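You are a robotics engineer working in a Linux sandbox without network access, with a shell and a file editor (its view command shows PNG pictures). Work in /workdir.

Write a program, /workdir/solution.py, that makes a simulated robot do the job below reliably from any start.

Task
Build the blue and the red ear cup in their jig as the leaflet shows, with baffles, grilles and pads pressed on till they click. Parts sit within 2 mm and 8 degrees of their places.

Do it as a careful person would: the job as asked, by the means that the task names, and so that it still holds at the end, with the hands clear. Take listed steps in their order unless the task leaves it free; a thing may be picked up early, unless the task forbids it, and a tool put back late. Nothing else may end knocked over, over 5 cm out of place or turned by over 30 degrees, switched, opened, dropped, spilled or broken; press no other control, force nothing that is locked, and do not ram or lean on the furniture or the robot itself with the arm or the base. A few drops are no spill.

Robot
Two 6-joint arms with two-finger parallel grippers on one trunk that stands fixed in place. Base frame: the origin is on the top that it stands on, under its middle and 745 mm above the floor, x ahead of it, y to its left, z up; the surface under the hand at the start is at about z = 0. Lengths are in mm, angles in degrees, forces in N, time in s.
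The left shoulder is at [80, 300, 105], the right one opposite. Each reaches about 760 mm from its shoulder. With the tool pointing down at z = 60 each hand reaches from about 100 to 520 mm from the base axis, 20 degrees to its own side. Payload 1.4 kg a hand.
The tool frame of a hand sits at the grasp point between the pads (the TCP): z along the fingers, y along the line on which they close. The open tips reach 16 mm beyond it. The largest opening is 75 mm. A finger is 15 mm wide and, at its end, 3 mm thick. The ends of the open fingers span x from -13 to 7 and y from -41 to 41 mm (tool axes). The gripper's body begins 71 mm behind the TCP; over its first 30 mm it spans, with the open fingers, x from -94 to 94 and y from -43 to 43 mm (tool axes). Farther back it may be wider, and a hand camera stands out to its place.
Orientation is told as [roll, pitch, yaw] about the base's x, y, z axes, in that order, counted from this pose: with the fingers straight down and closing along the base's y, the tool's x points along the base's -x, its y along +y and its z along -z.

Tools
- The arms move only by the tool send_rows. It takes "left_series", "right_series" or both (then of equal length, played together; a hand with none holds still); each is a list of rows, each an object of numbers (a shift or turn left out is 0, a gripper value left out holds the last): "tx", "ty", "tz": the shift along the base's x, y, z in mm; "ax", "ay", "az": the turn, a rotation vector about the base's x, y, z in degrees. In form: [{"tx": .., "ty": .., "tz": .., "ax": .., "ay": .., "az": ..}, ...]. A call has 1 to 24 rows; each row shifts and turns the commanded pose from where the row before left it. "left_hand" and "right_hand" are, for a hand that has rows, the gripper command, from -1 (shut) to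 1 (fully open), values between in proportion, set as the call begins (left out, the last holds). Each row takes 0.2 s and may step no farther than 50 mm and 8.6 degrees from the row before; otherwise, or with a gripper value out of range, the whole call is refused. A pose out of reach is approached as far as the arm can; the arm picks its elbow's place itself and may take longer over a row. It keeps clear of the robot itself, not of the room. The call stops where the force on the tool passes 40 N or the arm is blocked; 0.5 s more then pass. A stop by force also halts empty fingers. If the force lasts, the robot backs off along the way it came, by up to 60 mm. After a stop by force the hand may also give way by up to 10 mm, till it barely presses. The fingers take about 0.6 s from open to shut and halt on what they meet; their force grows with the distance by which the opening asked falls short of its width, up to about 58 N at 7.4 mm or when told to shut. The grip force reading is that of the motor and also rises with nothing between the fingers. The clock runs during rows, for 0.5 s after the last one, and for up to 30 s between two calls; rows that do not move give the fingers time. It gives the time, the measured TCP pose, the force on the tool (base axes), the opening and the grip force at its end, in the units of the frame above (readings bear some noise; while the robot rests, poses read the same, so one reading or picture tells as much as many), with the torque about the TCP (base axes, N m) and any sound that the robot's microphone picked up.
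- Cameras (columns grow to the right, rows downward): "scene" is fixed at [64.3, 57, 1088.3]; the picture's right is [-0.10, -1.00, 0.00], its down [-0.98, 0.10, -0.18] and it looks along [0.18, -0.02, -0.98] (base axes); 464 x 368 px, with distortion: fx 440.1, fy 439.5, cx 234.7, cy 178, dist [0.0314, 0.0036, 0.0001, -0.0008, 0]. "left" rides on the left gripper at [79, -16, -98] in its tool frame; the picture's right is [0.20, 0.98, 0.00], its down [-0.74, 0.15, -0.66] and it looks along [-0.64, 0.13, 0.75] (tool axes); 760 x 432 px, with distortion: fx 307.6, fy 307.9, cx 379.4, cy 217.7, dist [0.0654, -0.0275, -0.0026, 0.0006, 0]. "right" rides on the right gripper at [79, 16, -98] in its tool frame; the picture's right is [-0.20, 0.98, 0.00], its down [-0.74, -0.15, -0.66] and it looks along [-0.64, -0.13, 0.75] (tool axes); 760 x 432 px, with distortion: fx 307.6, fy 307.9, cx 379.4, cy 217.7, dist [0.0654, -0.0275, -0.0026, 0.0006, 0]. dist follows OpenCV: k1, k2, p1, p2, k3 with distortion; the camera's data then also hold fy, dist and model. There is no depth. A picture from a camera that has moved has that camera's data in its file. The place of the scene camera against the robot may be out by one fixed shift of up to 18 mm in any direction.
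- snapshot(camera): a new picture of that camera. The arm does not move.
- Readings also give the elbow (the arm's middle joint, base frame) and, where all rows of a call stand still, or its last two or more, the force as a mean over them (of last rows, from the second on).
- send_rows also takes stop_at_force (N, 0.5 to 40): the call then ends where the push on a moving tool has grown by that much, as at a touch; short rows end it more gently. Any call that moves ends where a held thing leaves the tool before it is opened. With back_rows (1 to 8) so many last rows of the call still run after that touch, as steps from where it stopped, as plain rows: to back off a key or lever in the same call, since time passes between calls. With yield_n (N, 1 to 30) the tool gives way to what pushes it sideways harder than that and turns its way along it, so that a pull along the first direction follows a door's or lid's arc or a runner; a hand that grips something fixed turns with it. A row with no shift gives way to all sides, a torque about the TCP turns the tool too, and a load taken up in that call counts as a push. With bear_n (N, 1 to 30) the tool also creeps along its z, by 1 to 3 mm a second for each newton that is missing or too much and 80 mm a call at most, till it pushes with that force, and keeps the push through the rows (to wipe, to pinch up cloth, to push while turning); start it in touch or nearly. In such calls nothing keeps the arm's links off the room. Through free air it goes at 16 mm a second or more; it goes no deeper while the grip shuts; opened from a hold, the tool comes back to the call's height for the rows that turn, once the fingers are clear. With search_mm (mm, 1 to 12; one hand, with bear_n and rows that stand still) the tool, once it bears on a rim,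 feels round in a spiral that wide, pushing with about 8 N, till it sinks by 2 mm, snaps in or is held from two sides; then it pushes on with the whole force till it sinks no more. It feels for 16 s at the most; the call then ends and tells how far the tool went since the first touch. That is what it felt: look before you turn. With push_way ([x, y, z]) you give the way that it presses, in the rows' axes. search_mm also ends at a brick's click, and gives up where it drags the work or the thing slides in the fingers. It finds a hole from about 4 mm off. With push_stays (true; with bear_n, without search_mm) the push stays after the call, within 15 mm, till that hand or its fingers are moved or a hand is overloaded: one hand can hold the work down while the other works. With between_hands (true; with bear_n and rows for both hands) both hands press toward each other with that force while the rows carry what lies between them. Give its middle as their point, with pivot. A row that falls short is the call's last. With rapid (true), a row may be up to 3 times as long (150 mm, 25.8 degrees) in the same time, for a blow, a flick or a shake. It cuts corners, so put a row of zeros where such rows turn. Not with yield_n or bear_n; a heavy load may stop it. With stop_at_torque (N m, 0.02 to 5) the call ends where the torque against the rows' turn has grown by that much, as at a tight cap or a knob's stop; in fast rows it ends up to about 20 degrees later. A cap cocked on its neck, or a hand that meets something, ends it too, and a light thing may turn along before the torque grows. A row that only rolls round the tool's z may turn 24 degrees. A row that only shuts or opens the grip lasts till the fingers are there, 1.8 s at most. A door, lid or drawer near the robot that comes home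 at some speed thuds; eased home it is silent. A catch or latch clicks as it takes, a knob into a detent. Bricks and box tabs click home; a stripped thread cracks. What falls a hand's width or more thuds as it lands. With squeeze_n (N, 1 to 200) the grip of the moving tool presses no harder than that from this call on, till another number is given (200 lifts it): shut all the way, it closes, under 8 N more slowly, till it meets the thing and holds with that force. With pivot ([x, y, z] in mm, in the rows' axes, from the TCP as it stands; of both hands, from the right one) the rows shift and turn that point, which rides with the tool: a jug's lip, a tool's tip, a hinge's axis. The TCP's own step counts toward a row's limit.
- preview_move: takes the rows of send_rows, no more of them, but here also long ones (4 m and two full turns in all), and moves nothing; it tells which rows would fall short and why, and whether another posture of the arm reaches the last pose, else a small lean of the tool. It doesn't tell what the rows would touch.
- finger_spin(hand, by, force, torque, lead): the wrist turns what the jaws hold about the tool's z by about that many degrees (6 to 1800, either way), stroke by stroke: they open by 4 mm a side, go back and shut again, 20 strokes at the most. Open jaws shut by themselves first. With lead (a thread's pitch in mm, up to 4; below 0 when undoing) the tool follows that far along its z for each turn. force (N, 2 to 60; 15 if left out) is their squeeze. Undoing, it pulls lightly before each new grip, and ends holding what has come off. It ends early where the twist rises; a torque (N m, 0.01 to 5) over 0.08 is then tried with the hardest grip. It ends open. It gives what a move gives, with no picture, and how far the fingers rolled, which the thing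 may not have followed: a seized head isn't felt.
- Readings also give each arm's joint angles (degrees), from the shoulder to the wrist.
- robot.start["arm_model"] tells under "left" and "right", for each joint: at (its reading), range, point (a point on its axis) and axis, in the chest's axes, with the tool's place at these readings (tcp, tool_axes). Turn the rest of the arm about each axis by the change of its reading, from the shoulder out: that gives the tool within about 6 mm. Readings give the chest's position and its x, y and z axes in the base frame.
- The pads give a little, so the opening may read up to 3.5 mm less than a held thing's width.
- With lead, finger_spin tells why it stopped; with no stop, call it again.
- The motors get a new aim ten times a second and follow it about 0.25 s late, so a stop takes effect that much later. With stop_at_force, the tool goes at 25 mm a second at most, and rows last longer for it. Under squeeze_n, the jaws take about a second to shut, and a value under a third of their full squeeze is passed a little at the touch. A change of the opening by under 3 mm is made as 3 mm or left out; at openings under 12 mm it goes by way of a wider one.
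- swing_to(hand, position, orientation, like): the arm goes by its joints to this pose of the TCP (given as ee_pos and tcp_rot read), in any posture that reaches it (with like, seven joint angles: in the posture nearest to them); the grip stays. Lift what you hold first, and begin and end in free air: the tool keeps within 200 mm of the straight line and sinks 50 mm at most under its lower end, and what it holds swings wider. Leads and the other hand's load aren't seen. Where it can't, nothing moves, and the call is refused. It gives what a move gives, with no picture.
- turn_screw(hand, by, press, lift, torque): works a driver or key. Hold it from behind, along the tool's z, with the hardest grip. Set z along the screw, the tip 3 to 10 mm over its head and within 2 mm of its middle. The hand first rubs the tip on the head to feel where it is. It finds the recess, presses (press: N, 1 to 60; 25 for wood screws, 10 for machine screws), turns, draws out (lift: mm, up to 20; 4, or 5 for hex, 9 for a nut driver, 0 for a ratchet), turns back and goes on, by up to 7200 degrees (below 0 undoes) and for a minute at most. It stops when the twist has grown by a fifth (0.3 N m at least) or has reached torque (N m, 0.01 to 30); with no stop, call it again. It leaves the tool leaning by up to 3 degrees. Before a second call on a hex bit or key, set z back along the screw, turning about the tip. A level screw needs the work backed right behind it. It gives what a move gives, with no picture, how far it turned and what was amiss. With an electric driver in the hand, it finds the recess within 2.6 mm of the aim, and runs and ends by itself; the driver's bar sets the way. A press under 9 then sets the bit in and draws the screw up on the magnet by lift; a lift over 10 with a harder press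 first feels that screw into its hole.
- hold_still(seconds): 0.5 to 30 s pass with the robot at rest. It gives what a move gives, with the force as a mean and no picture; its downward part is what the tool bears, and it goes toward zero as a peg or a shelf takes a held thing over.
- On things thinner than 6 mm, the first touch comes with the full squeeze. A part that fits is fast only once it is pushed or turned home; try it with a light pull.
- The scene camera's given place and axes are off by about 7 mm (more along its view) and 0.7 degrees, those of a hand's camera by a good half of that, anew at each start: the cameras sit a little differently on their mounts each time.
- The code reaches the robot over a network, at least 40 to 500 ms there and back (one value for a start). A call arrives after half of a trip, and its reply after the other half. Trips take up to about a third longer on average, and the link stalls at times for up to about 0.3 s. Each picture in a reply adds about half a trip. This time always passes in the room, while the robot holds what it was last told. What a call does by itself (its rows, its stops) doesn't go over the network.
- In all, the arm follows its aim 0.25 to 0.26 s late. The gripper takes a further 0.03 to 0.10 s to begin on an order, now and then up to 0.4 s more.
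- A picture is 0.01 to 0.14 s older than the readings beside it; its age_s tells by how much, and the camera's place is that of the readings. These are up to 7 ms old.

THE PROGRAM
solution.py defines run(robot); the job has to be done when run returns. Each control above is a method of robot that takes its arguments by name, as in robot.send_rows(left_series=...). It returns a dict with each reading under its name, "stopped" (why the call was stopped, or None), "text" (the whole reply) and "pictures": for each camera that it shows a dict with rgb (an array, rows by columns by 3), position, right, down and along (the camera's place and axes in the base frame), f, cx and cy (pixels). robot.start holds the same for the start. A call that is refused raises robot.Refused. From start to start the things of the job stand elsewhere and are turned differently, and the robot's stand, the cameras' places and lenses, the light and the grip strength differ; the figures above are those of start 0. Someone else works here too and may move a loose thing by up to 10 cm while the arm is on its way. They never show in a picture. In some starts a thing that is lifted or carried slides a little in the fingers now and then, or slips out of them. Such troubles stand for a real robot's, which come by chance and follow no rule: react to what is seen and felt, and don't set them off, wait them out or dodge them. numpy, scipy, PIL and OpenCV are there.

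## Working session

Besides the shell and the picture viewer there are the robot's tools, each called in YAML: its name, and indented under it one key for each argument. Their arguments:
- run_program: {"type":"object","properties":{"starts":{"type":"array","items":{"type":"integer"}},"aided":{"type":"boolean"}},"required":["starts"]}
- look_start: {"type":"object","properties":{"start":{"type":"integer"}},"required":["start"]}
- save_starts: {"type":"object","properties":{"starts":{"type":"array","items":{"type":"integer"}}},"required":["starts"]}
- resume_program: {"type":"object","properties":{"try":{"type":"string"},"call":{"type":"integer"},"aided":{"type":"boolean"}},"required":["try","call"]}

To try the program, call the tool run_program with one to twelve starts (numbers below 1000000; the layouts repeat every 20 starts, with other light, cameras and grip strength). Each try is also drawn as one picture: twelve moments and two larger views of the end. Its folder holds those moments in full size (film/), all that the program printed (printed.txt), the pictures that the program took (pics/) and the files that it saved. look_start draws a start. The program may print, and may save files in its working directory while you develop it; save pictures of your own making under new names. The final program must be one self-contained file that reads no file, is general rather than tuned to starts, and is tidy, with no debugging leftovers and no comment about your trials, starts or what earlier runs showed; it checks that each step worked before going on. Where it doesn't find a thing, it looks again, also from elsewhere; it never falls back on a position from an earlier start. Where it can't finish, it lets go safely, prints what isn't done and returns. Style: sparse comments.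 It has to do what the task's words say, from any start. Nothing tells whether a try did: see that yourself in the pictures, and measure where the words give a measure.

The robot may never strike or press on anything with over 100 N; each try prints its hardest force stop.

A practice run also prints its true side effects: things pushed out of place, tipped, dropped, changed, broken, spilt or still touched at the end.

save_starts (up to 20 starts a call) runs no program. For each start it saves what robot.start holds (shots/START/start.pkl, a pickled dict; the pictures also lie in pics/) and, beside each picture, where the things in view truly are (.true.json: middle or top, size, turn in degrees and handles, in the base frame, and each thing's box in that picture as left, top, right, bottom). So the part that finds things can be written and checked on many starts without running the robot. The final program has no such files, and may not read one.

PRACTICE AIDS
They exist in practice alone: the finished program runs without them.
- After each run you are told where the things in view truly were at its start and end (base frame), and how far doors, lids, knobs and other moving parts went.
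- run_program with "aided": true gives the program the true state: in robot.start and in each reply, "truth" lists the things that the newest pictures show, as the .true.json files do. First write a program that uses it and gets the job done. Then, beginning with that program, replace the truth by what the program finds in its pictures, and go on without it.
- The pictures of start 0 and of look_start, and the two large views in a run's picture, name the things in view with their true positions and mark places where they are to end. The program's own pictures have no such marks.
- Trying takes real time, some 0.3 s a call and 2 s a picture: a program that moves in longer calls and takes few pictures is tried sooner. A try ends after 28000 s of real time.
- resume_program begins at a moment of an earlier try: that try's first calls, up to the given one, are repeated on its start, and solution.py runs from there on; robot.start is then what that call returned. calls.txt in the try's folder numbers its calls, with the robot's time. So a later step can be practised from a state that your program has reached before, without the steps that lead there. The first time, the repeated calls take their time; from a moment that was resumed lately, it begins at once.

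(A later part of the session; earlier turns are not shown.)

View /tmp/v.png

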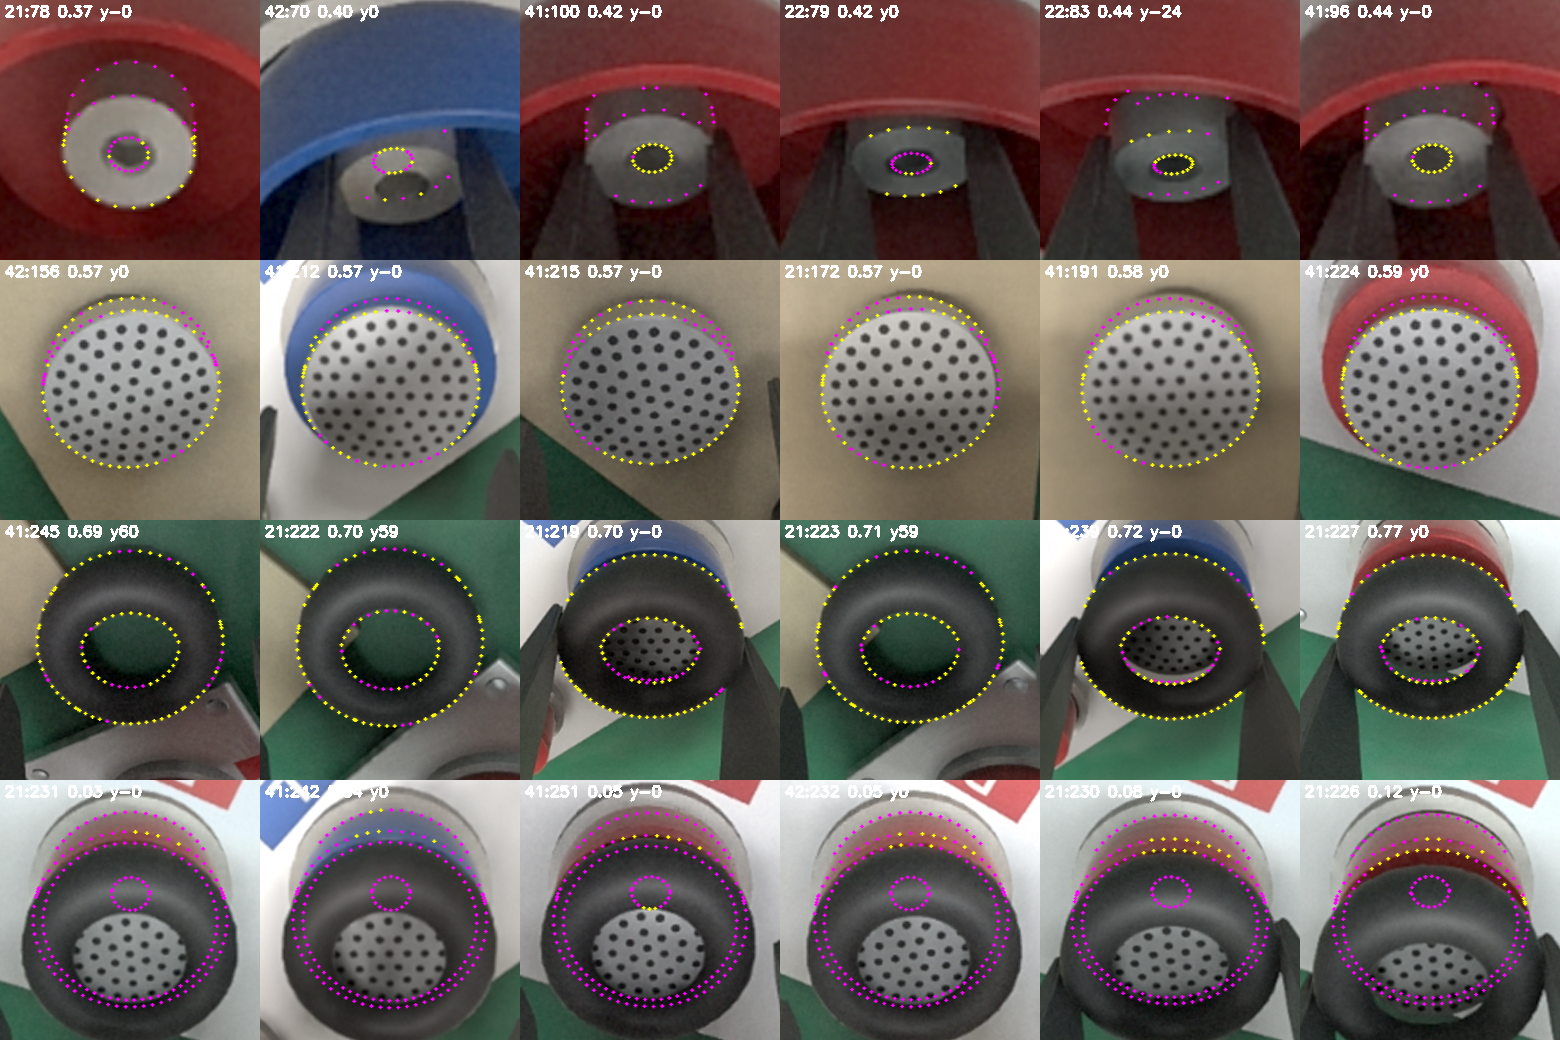

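```bash
cd /workdir && ls && wc -l src/*.py && cat src/a_base.py src/b_arm.py
```

```text
dev
lib
pics
runs
shots
solution.py
src
start0
    99 src/a_base.py
   324 src/b_arm.py
   162 src/c_pic.py
   131 src/d_jig.py
   230 src/e_parts.py
   218 src/f_find.py
   188 src/g_survey.py
   199 src/h_grasp.py
   321 src/i_handle.py
   176 src/j_main.py
  2048 total
"""Builds the blue and the red ear cup in their jig, in the order of the leaflet."""
from functools import cached_property

import cv2
import numpy as np
from scipy.ndimage import distance_transform_edt, gaussian_filter1d
from scipy.spatial.transform import Rotation

X, Y, Z = np.eye(3)


class Trouble(Exception):
    """A step went wrong, but can be tried again."""


def trace(*what):  # DEV
    pass  # DEV


def unit(v):
    return v / (np.linalg.norm(v, axis=-1, keepdims=True) + 1e-12)


def turn(degrees):
    return cv2.Rodrigues(np.radians(np.asarray(degrees, float)))[0]


def turn_of(R):
    return Rotation.from_matrix(R).as_rotvec(degrees=True)


def frame(R=None, p=(0, 0, 0)):
    T = np.eye(4)
    T[:3, 3] = p
    if R is not None:
        T[:3, :3] = R
    return T


def inverse(T):
    return frame(T[:3, :3].T, -T[:3, :3].T @ T[:3, 3])


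def apply(T, points):
    return np.asarray(points) @ T[:3, :3].T + T[:3, 3]


def shifted(T, v):
    return frame(T[:3, :3], T[:3, 3] + v)


def nudged(T, step):
    """T shifted by step[:3] and turned about its own origin by step[3:]."""
    return frame(turn(step[3:]) @ T[:3, :3], T[:3, 3] + step[:3])


def step_between(A, B):
    return np.r_[B[:3, 3] - A[:3, 3], turn_of(B[:3, :3] @ A[:3, :3].T)]


def angle_between(a, b):
    return np.degrees(np.arccos(np.clip(unit(a) @ unit(b), -1, 1)))


def turn_onto(a, b):
    axis = np.cross(a, b)
    return turn(unit(axis if np.linalg.norm(axis) > 1e-9 else X) * angle_between(a, b))


def nearest_rotation(M):
    u, _, v = np.linalg.svd(np.array(M, float))
    return u @ v


def hand_axes(heading, lean=0.0):
    """Fingers down, the camera facing the heading, the tips leaning that way."""
    return turn(Z * heading) @ turn(-Y * lean) @ np.diag([-1.0, 1.0, -1.0])


def ramp(value, low, high):
    return np.clip((value - low) / (high - low), 0, 1)


def ring(radius, z=0.0, count=48):
    a = np.arange(count) * 2 * np.pi / count
    return np.c_[radius * np.cos(a), radius * np.sin(a), np.full(count, float(z))]


def spread(corners, counts, inset=0.08):
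    """Points and directions along a chain of straight edges."""
    corners = np.array(corners, float)
    points, ways = [], []
    for a, b, count in zip(corners, corners[1:], counts):
        t = inset + (1 - 2 * inset) * (np.arange(count) + 0.5) / count
        points.append(a + t[:, None] * (b - a))
        ways.append(np.tile(unit(b - a), (count, 1)))
    return np.vstack(points), np.vstack(ways)


# ---------------------------------------------------------------- arms

JOINTS = [0, 1, 3, 4, 5, 6]
# Degrees by which a motor's aim has to lead its joint, for either way.
FRICTION = np.array([[-0.42, -1.25, -0.95, -0.6, -0.62, -0.6], [0.38, 0.8, 0.8, 0.65, 0.58, 0.6]])
SCATTER = np.array([0.12, 0.2, 0.2, 0.12, 0.12, 0.15])
TAP_YIELD = np.array([0.26, 0.56, 0.47, 0.33, 0.34, 0.33])
# A link lags behind its motor by the backlash, and by a share of the motor's lead.
BACKLASH = np.array([0.075, 0.01, 0.025, 0.025, 0.02, 0.01])
FLEX = np.array([0.35, 0.066, 0.03, 0.063, 0.09, 0.13])
LAG = BACKLASH + FLEX * np.ptp(FRICTION, axis=0) / 2
STIFFNESS = np.array([1.05, 1.05, 1.05, 0.13, 0.13, 0.13])  # N m for each degree of lead
FULL_GAP = 75.0
TIP = 16.0
# Spread of an arm's unknown errors: joint zeros, lag, sag, tool and foot (shift, turn).
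ERROR_SPREAD = np.r_[0.6, 0.7, 0.7, 4, 2, 2.5, [0.3] * 6, [0.25] * 4,
                     0.7, 0.7, 1.2, [0.3] * 3, [25.0] * 3, 0.25, 0.9]
SAG = np.array([0.3, 0.35, 0.95, 0.8])  # degrees that the shoulder, elbow and wrist joints give under their load


def row_of(step):
    return dict(zip(("tx", "ty", "tz", "ax", "ay", "az"), map(float, step)))


class Arm:
    """One arm: its readings, its true pose as calibrated, and moves that allow for its friction."""

    def __init__(self, robot, side):
        self.robot, self.side = robot, side
        self.sign = 1 if side == "left" else -1
        start = robot.start
        model = start["arm_model"][side]
        chest = np.array(start["chest position"]) * Z
        self.zero = np.array(model["at"])[JOINTS]
        self.limits = np.array(model["range"])[JOINTS].T
        self.pivots = np.array(model["point"])[JOINTS] + chest
        self.axes = unit(np.array(model["axis"])[JOINTS])
        self.rest = frame(nearest_rotation(np.array(model["tool_axes"]).T), model["tcp"] + chest)
        self.foot = self.pivots[0] * [1, 1, 0]
        self.given_mount = inverse(self.rest) @ camera_frame(start["pictures"][side])
        self.mount = self.given_mount.copy()
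        self.errors = np.zeros(len(ERROR_SPREAD))
        self.gains = np.ones(3, np.float32)
        self.local = np.eye(4)
        self.lead = FRICTION.copy()
        self.slack = np.zeros(6)
        self.angles = self.zero.copy()
        self.read(start)
        self.aim = self.angles.copy()
        self.commanded, self.unsure = self.chain(self.aim)[0], False
        self.held = self.in_hand = self.width = self.parked = None
        self.snaps = 0

    def chain(self, angles):
        """The tool's pose, its change per degree of each joint, and the joints' places."""
        R, t = np.eye(3), np.zeros(3)
        axes, pivots = np.empty((6, 3)), np.empty((6, 3))
        for i in range(6):
            axes[i], pivots[i] = R @ self.axes[i], R @ self.pivots[i] + t
            R = R @ turn(self.axes[i] * (angles[i] - self.zero[i]))
            t = pivots[i] - R @ self.pivots[i]
        T = frame(R, t) @ self.rest
        return T, np.vstack([np.radians(np.cross(axes, T[:3, 3] - pivots)).T, axes.T]), pivots

    def modelled(self, angles, lag, errors):
        T, J, pivots = self.chain(angles)
        reach = [np.linalg.norm((p - self.foot)[:2]) for p in (pivots[1], pivots[2], pivots[4])]
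        links = angles + errors[:6] - lag * (1 + errors[6:12])
        wrist = np.sum(J[3:].T * np.cross(Z, apply(T, [-40, 0, -120]) - pivots), 1)[3:5] / 100
        links[1:5] += (SAG + errors[12:16]) * np.r_[(reach[1] + 2 * reach[2]) / 800 - 1, (reach[2] - reach[1]) / 300 - 1, wrist]
        T = self.chain(links)[0] @ nudged(np.eye(4), errors[16:22])
        return nudged(frame(p=self.foot), np.r_[errors[22:], 0]) @ shifted(T, -self.foot)

    def pose_at(self, angles, lag=0.0):
        return self.local @ self.modelled(angles, lag, self.errors)

    @property
    def lag(self):
        lead = self.aim - self.ease()
        return BACKLASH * self.slack + FLEX * np.r_[np.clip(lead[0], -0.5, 0.5), lead[1:]]

    @property
    def pose(self):
        return self.pose_at(self.angles, self.lag)

    def solve(self, target, angles=None):
        """Joint angles for a true pose, and their distance from the joints' ends (below 0: out of reach)."""
        angles = (self.angles if angles is None else angles).copy()
        weight = np.r_[1, 1, 1, 3, 3, 3]
        for _ in range(25):
            miss = step_between(self.pose_at(angles), target) * weight
            if np.abs(miss).max() < 0.03:
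                return angles, min((angles - self.limits[0]).min(), (self.limits[1] - angles).min())
            J = self.chain(angles)[1] * weight[:, None]
            change = np.linalg.solve(J.T @ J + 0.01 * np.eye(6), J.T @ miss)
            angles += change * min(1, 30 / np.abs(change).max())
        return angles, -99.0

    def follow(self, angles):
        self.slack = np.clip(self.slack + (angles - self.angles) / BACKLASH, -1, 1)
        self.angles = angles

    def refine(self, angles, seen, weight):
        """Joint angles that agree with both the given ones and a pose of the tool."""
        T, J, _ = self.chain(angles)
        J = J * weight[:, None]
        return angles + np.linalg.solve(J.T @ J + np.eye(6), J.T @ (step_between(T, seen) * weight))

    def read(self, reply, path=()):
        side, self.reply = self.side, reply
        R = Rotation.from_euler("xyz", reply[side + "_tcp_rot"], degrees=True).as_matrix() @ hand_axes(0)
        angles = self.refine(np.array(reply[side + "_joint angles"])[JOINTS],
                             frame(R, reply[side + "_ee_pos"]), np.r_[1, 1, 1, 0.7, 0.7, 0.7])
        for via in path:
            self.follow(np.where(np.abs(via - angles) > 0.7, via, self.angles))
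        self.follow(angles)
        self.gap = reply[side + "_finger_gap"]
        self.force = np.array(reply[side + "_contact_force"])
        self.moment = np.array(reply[side + "_moment"])

    def rows_to(self, aims):
        """Rows that lead the commanded pose through these aims; the robot counts shifts in tenths of a millimetre."""
        rows = []
        for aim in aims:
            following = self.chain(aim)[0]
            step = step_between(self.commanded, following)
            for left in range(int(max(np.linalg.norm(step[:3]) / 49, np.linalg.norm(step[3:]) / 8.5)) + 1, 0, -1):
                step = step_between(self.commanded, following) / left
                step = np.r_[step[:3].round(1), step[3:].round(2)]
                self.commanded = nudged(self.commanded, step)
                rows.append(row_of(step))
        return rows

    def within_limits(self, angles, margin=0.3):
        return np.clip(angles, self.limits[0] + margin, self.limits[1] - margin)

    def send(self, aims, path=(), gap=None, **options):
        """Commands these motor aims, one row each; tells why they were not reached, if so."""
        if gap is not None:
            options[self.side + "_hand"] = float(np.clip(2 * gap / FULL_GAP - 1, -1, 1))
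        before = self.angles  # DEV
        aims = self.within_limits(np.array(aims))
        rows, upset = self.rows_to(aims), None
        while rows and not upset:
            reply = self.robot.send_rows(**{self.side + "_series": rows[:24]}, **options)
            rows, upset = rows[24:], reply["stopped"] or ("out of reach" if "out of reach" in reply["text"] else None)
            self.snaps += any(line.startswith("heard") and ("snap" in line or "click" in line) for line in reply["text"].splitlines())
        self.read(reply, () if upset else path)
        self.aim = aims[-1]
        trace("send", self, aims, before, reply, options)  # DEV
        if upset:
            self.aim, self.commanded, self.unsure = self.angles.copy(), self.chain(self.angles)[0], True
            if not reply["stopped"]:
                self.regain()
        return upset

    def regain(self):
        """Makes the commanded pose known again after the arm fell short of it."""
        side, reply, here = self.side, self.reply, self.chain(self.angles)[0]
        outward = unit((here[:3, 3] - self.foot) * [1, 1, 0])
        for shift in (0 * Z, 4 * Z, 8 * Z + 4 * outward, 8 * Z - 4 * outward, 30 * Z):
            try:
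                swung = self.robot.swing_to(hand=side, position=list(map(float, reply[side + "_ee_pos"] + shift)),
                                            orientation=reply[side + "_tcp_rot"], like=reply[side + "_joint angles"])
            except self.robot.Refused:
                continue
            self.aim, self.commanded, self.unsure = self.angles, shifted(here, shift), False
            for _ in range(3):
                self.aim = self.refine(self.aim, self.commanded, np.full(6, 10.0))
            self.read(swung)
            trace("regained", side, shift, (self.aim - self.angles).round(2))  # DEV
            return

    def aims_for(self, path, care=0.0):
        """Motor aims that lead each joint by its friction, so that it comes to rest on the path."""
        aims, last = [], self.angles
        way = np.zeros(6)
        for angles in path:
            way = np.where(np.abs(angles - last) > 0.02, np.sign(angles - last), way)
            lead = np.where(way > 0, self.lead[1], np.where(way < 0, self.lead[0], self.lead.mean(0)))
            aims.append(self.within_limits(angles + lead + way * (LAG - care * SCATTER)))
            last = angles
        return aims, way

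    def learn(self, before, way):
        lead = self.aim - self.angles
        for j in np.flatnonzero(way):
            k = int(way[j] > 0)
            if (self.angles[j] - before[j]) * way[j] > 0.15 or (lead[j] - self.lead[k, j]) * way[j] > 0:
                self.lead[k, j] += 0.5 * (np.clip(lead[j], FRICTION[k, j] - 0.55, FRICTION[k, j] + 0.55) - self.lead[k, j])

    def run(self, path, gap=None, rest=0, care=0.0):
        """Follows a path of joint angles."""
        for i in range(0, len(path), 14):
            part = path[i:i + 14]
            aims, way = self.aims_for(part, care)
            aims += aims[-1:] * (rest if i + 14 >= len(path) else 0)
            before = self.angles if len(part) < 3 else part[-3]
            upset = self.send(aims, part, gap)
            if not upset:
                self.learn(before, way)
            elif upset != "out of reach" or np.abs(self.angles - part[-1]).max() > 4:
                raise Trouble("the %s arm was stopped (%s)" % (self.side, upset))

    def line(self, target, start=None, pace=30.0):
        """Joint angles along a straight line of the tool, or None where it leaves the arm's reach."""
        angles = self.angles if start is None else start
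        begin = self.pose_at(angles)
        step = step_between(begin, target)
        count = int(max(np.linalg.norm(step[:3]) / pace, np.linalg.norm(step[3:]) / 6)) + 1
        path = []
        for i in range(count):
            angles, margin = self.solve(nudged(begin, step * (i + 1) / count), angles)
            if margin < 0:
                return None
            path.append(angles)
        return path

    def sweep(self, start, end):
        """Joint angles along an even turn of all joints."""
        fine = [self.chain(start + (end - start) * t)[0] for t in np.linspace(0, 1, 7)]
        steps = np.array([step_between(a, b) for a, b in zip(fine, fine[1:])])
        count = int(6 * max(np.linalg.norm(steps[:, :3], axis=1).max() / 38,
                            np.linalg.norm(steps[:, 3:], axis=1).max() / 7.3)) + 1
        return [start + (end - start) * (i + 1) / count for i in range(count)]

    def allowed(self, aims):
        """Whether the robot would follow these aims without meeting itself."""
        poses = [self.chain(a)[0] for a in [self.aim] + aims[::-(len(aims) // 23 + 1)][::-1]]
        rows = [row_of(step_between(a, b)) for a, b in zip(poses, poses[1:])]
        return "every row is in reach" in self.robot.preview_move(**{self.side + "_series": rows})["text"]

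    def move(self, target, pace=30.0, **options):
        path = self.line(target, pace=pace)
        if path is None:
            raise Trouble("the %s arm does not reach that far" % self.side)
        self.run(path, **options)

    def ease(self):
        """The motor aims at which no joint is inclined to creep."""
        return self.angles + FRICTION.mean(0)

    def tap(self, change, boost=0.0):
        """Turns joints by small angles with a short pulse, which is surer than a step against friction."""
        way = np.sign(change)
        wanted = np.abs(change) + (1 - self.slack * way) * BACKLASH
        pulse = way * np.minimum(np.ptp(FRICTION, axis=0) / 2 + 0.15 + wanted / TAP_YIELD + boost, 4)
        self.send([self.ease() + pulse, self.ease() + 0.5 * change])

    def settle(self, target, point=TIP * Z, across=0.5, along=0.7, tilt=1.5, tries=9):
        """Edges on till a point of the tool is where the target puts it; the wrist does the finest part."""
        tolerance = np.r_[across, across, along, tilt, tilt, 2 * tilt]
        offset, boost = frame(p=point), np.zeros(6)
        for attempt in range(tries + 1):
            now = self.pose @ offset
            miss = step_between(now, target @ offset) / tolerance
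            worst = max(np.hypot(*miss[:2]), abs(miss[2]), np.hypot(*miss[3:5]), abs(miss[5]))
            if worst < 1 + 0.06 * attempt or attempt == tries:
                break
            J = self.chain(self.angles)[1]
            J[:3] += np.radians(np.cross(J[3:].T, now[:3, :3] @ point)).T
            J /= tolerance[:, None]
            options = []
            for bits in range(1, 64):
                used = [j for j in range(6) if bits >> j & 1]
                change = np.zeros(6)
                change[used] = np.linalg.lstsq(J[:, used], miss, rcond=None)[0]
                scatter = (0.04 + 0.2 * np.abs(change[used]))
                options.append((np.sum((J @ change - miss) ** 2) + np.sum((J[:, used] * scatter) ** 2), bits, change))
            change, before = 0.85 * min(options)[2], self.angles
            boost = np.where(boost * change > 0, boost, 0)
            self.tap(change, np.abs(boost))
            stuck = (self.angles - before) * np.sign(change) < 0.3 * np.abs(change)
            boost = np.where(stuck, boost + 0.3 * np.sign(change), 0)
        trace("settle", self.side, attempt, (miss * tolerance).round(2))  # DEV
        return worst

    def dip(self, depth):
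        """Lowers the hand by the shoulder alone, or leans on what is in the way; tells how far it sank."""
        aim, before = self.ease(), self.pose[2, 3]
        first = self.angles[1] + FRICTION[1, 1] - 0.2
        aim[1] = self.angles[1] + FRICTION[1, 1] - depth / self.chain(self.angles)[1][2, 1]
        count = int(depth / 2) + 1
        aims = np.tile(aim, (count + 1, 1))
        aims[:count, 1] = np.linspace(first, aim[1], count + 1)[1:]
        self.send(aims)
        return before - self.pose[2, 3]

    def sink(self, depth):
        """Lowers the hand till it rests on something, which should be within about this depth; False if it never does."""
        for _ in range(7):
            sunk = self.dip(max(depth, 4.0))
            trace("dipped", round(sunk, 2), self.force)  # DEV
            depth -= sunk
            if sunk < 0.5 or depth < -6:
                break
        return sunk < 0.5

    def bear(self, force, point=TIP * Z, rows=4):
        """Pushes straight down at a point of the tool, with about this force beyond the joints' friction."""
        T, J, _ = self.chain(self.angles)
        torque = -force * np.degrees(J[2] + np.radians(np.cross(J[3:].T, T[:3, :3] @ point))[:, 2]) / 1000
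        lead = torque / STIFFNESS
        aim = self.ease() + lead + np.clip(lead, -1, 1) * np.ptp(FRICTION, axis=0) / 2
        self.send([self.aim + (aim - self.aim) * min(i / rows, 1) for i in range(1, rows + 3)])

    def drift(self, point):
        """How a point moves for each millimetre of a dip."""
        T, J, _ = self.chain(self.angles)
        way = J[:3, 1] + np.radians(np.cross(J[3:, 1], point - self.pose[:3, 3]))
        return way / -way[2]

    def fingers(self, gap, rest=3, **options):
        """Opens or shuts the hand, the joints at ease where they stand."""
        self.send([self.ease()] * rest, gap=gap, **options)

    def look(self):
        data = self.robot.snapshot(camera=self.side)["pictures"][self.side]
        self.follow(self.refine(self.angles, camera_frame(data) @ inverse(self.given_mount), np.r_[0.5, 0.5, 0.5, 1, 1, 1]))
        picture = Picture(data, self)
        trace("picture", picture, data)  # DEV
        return picture
```

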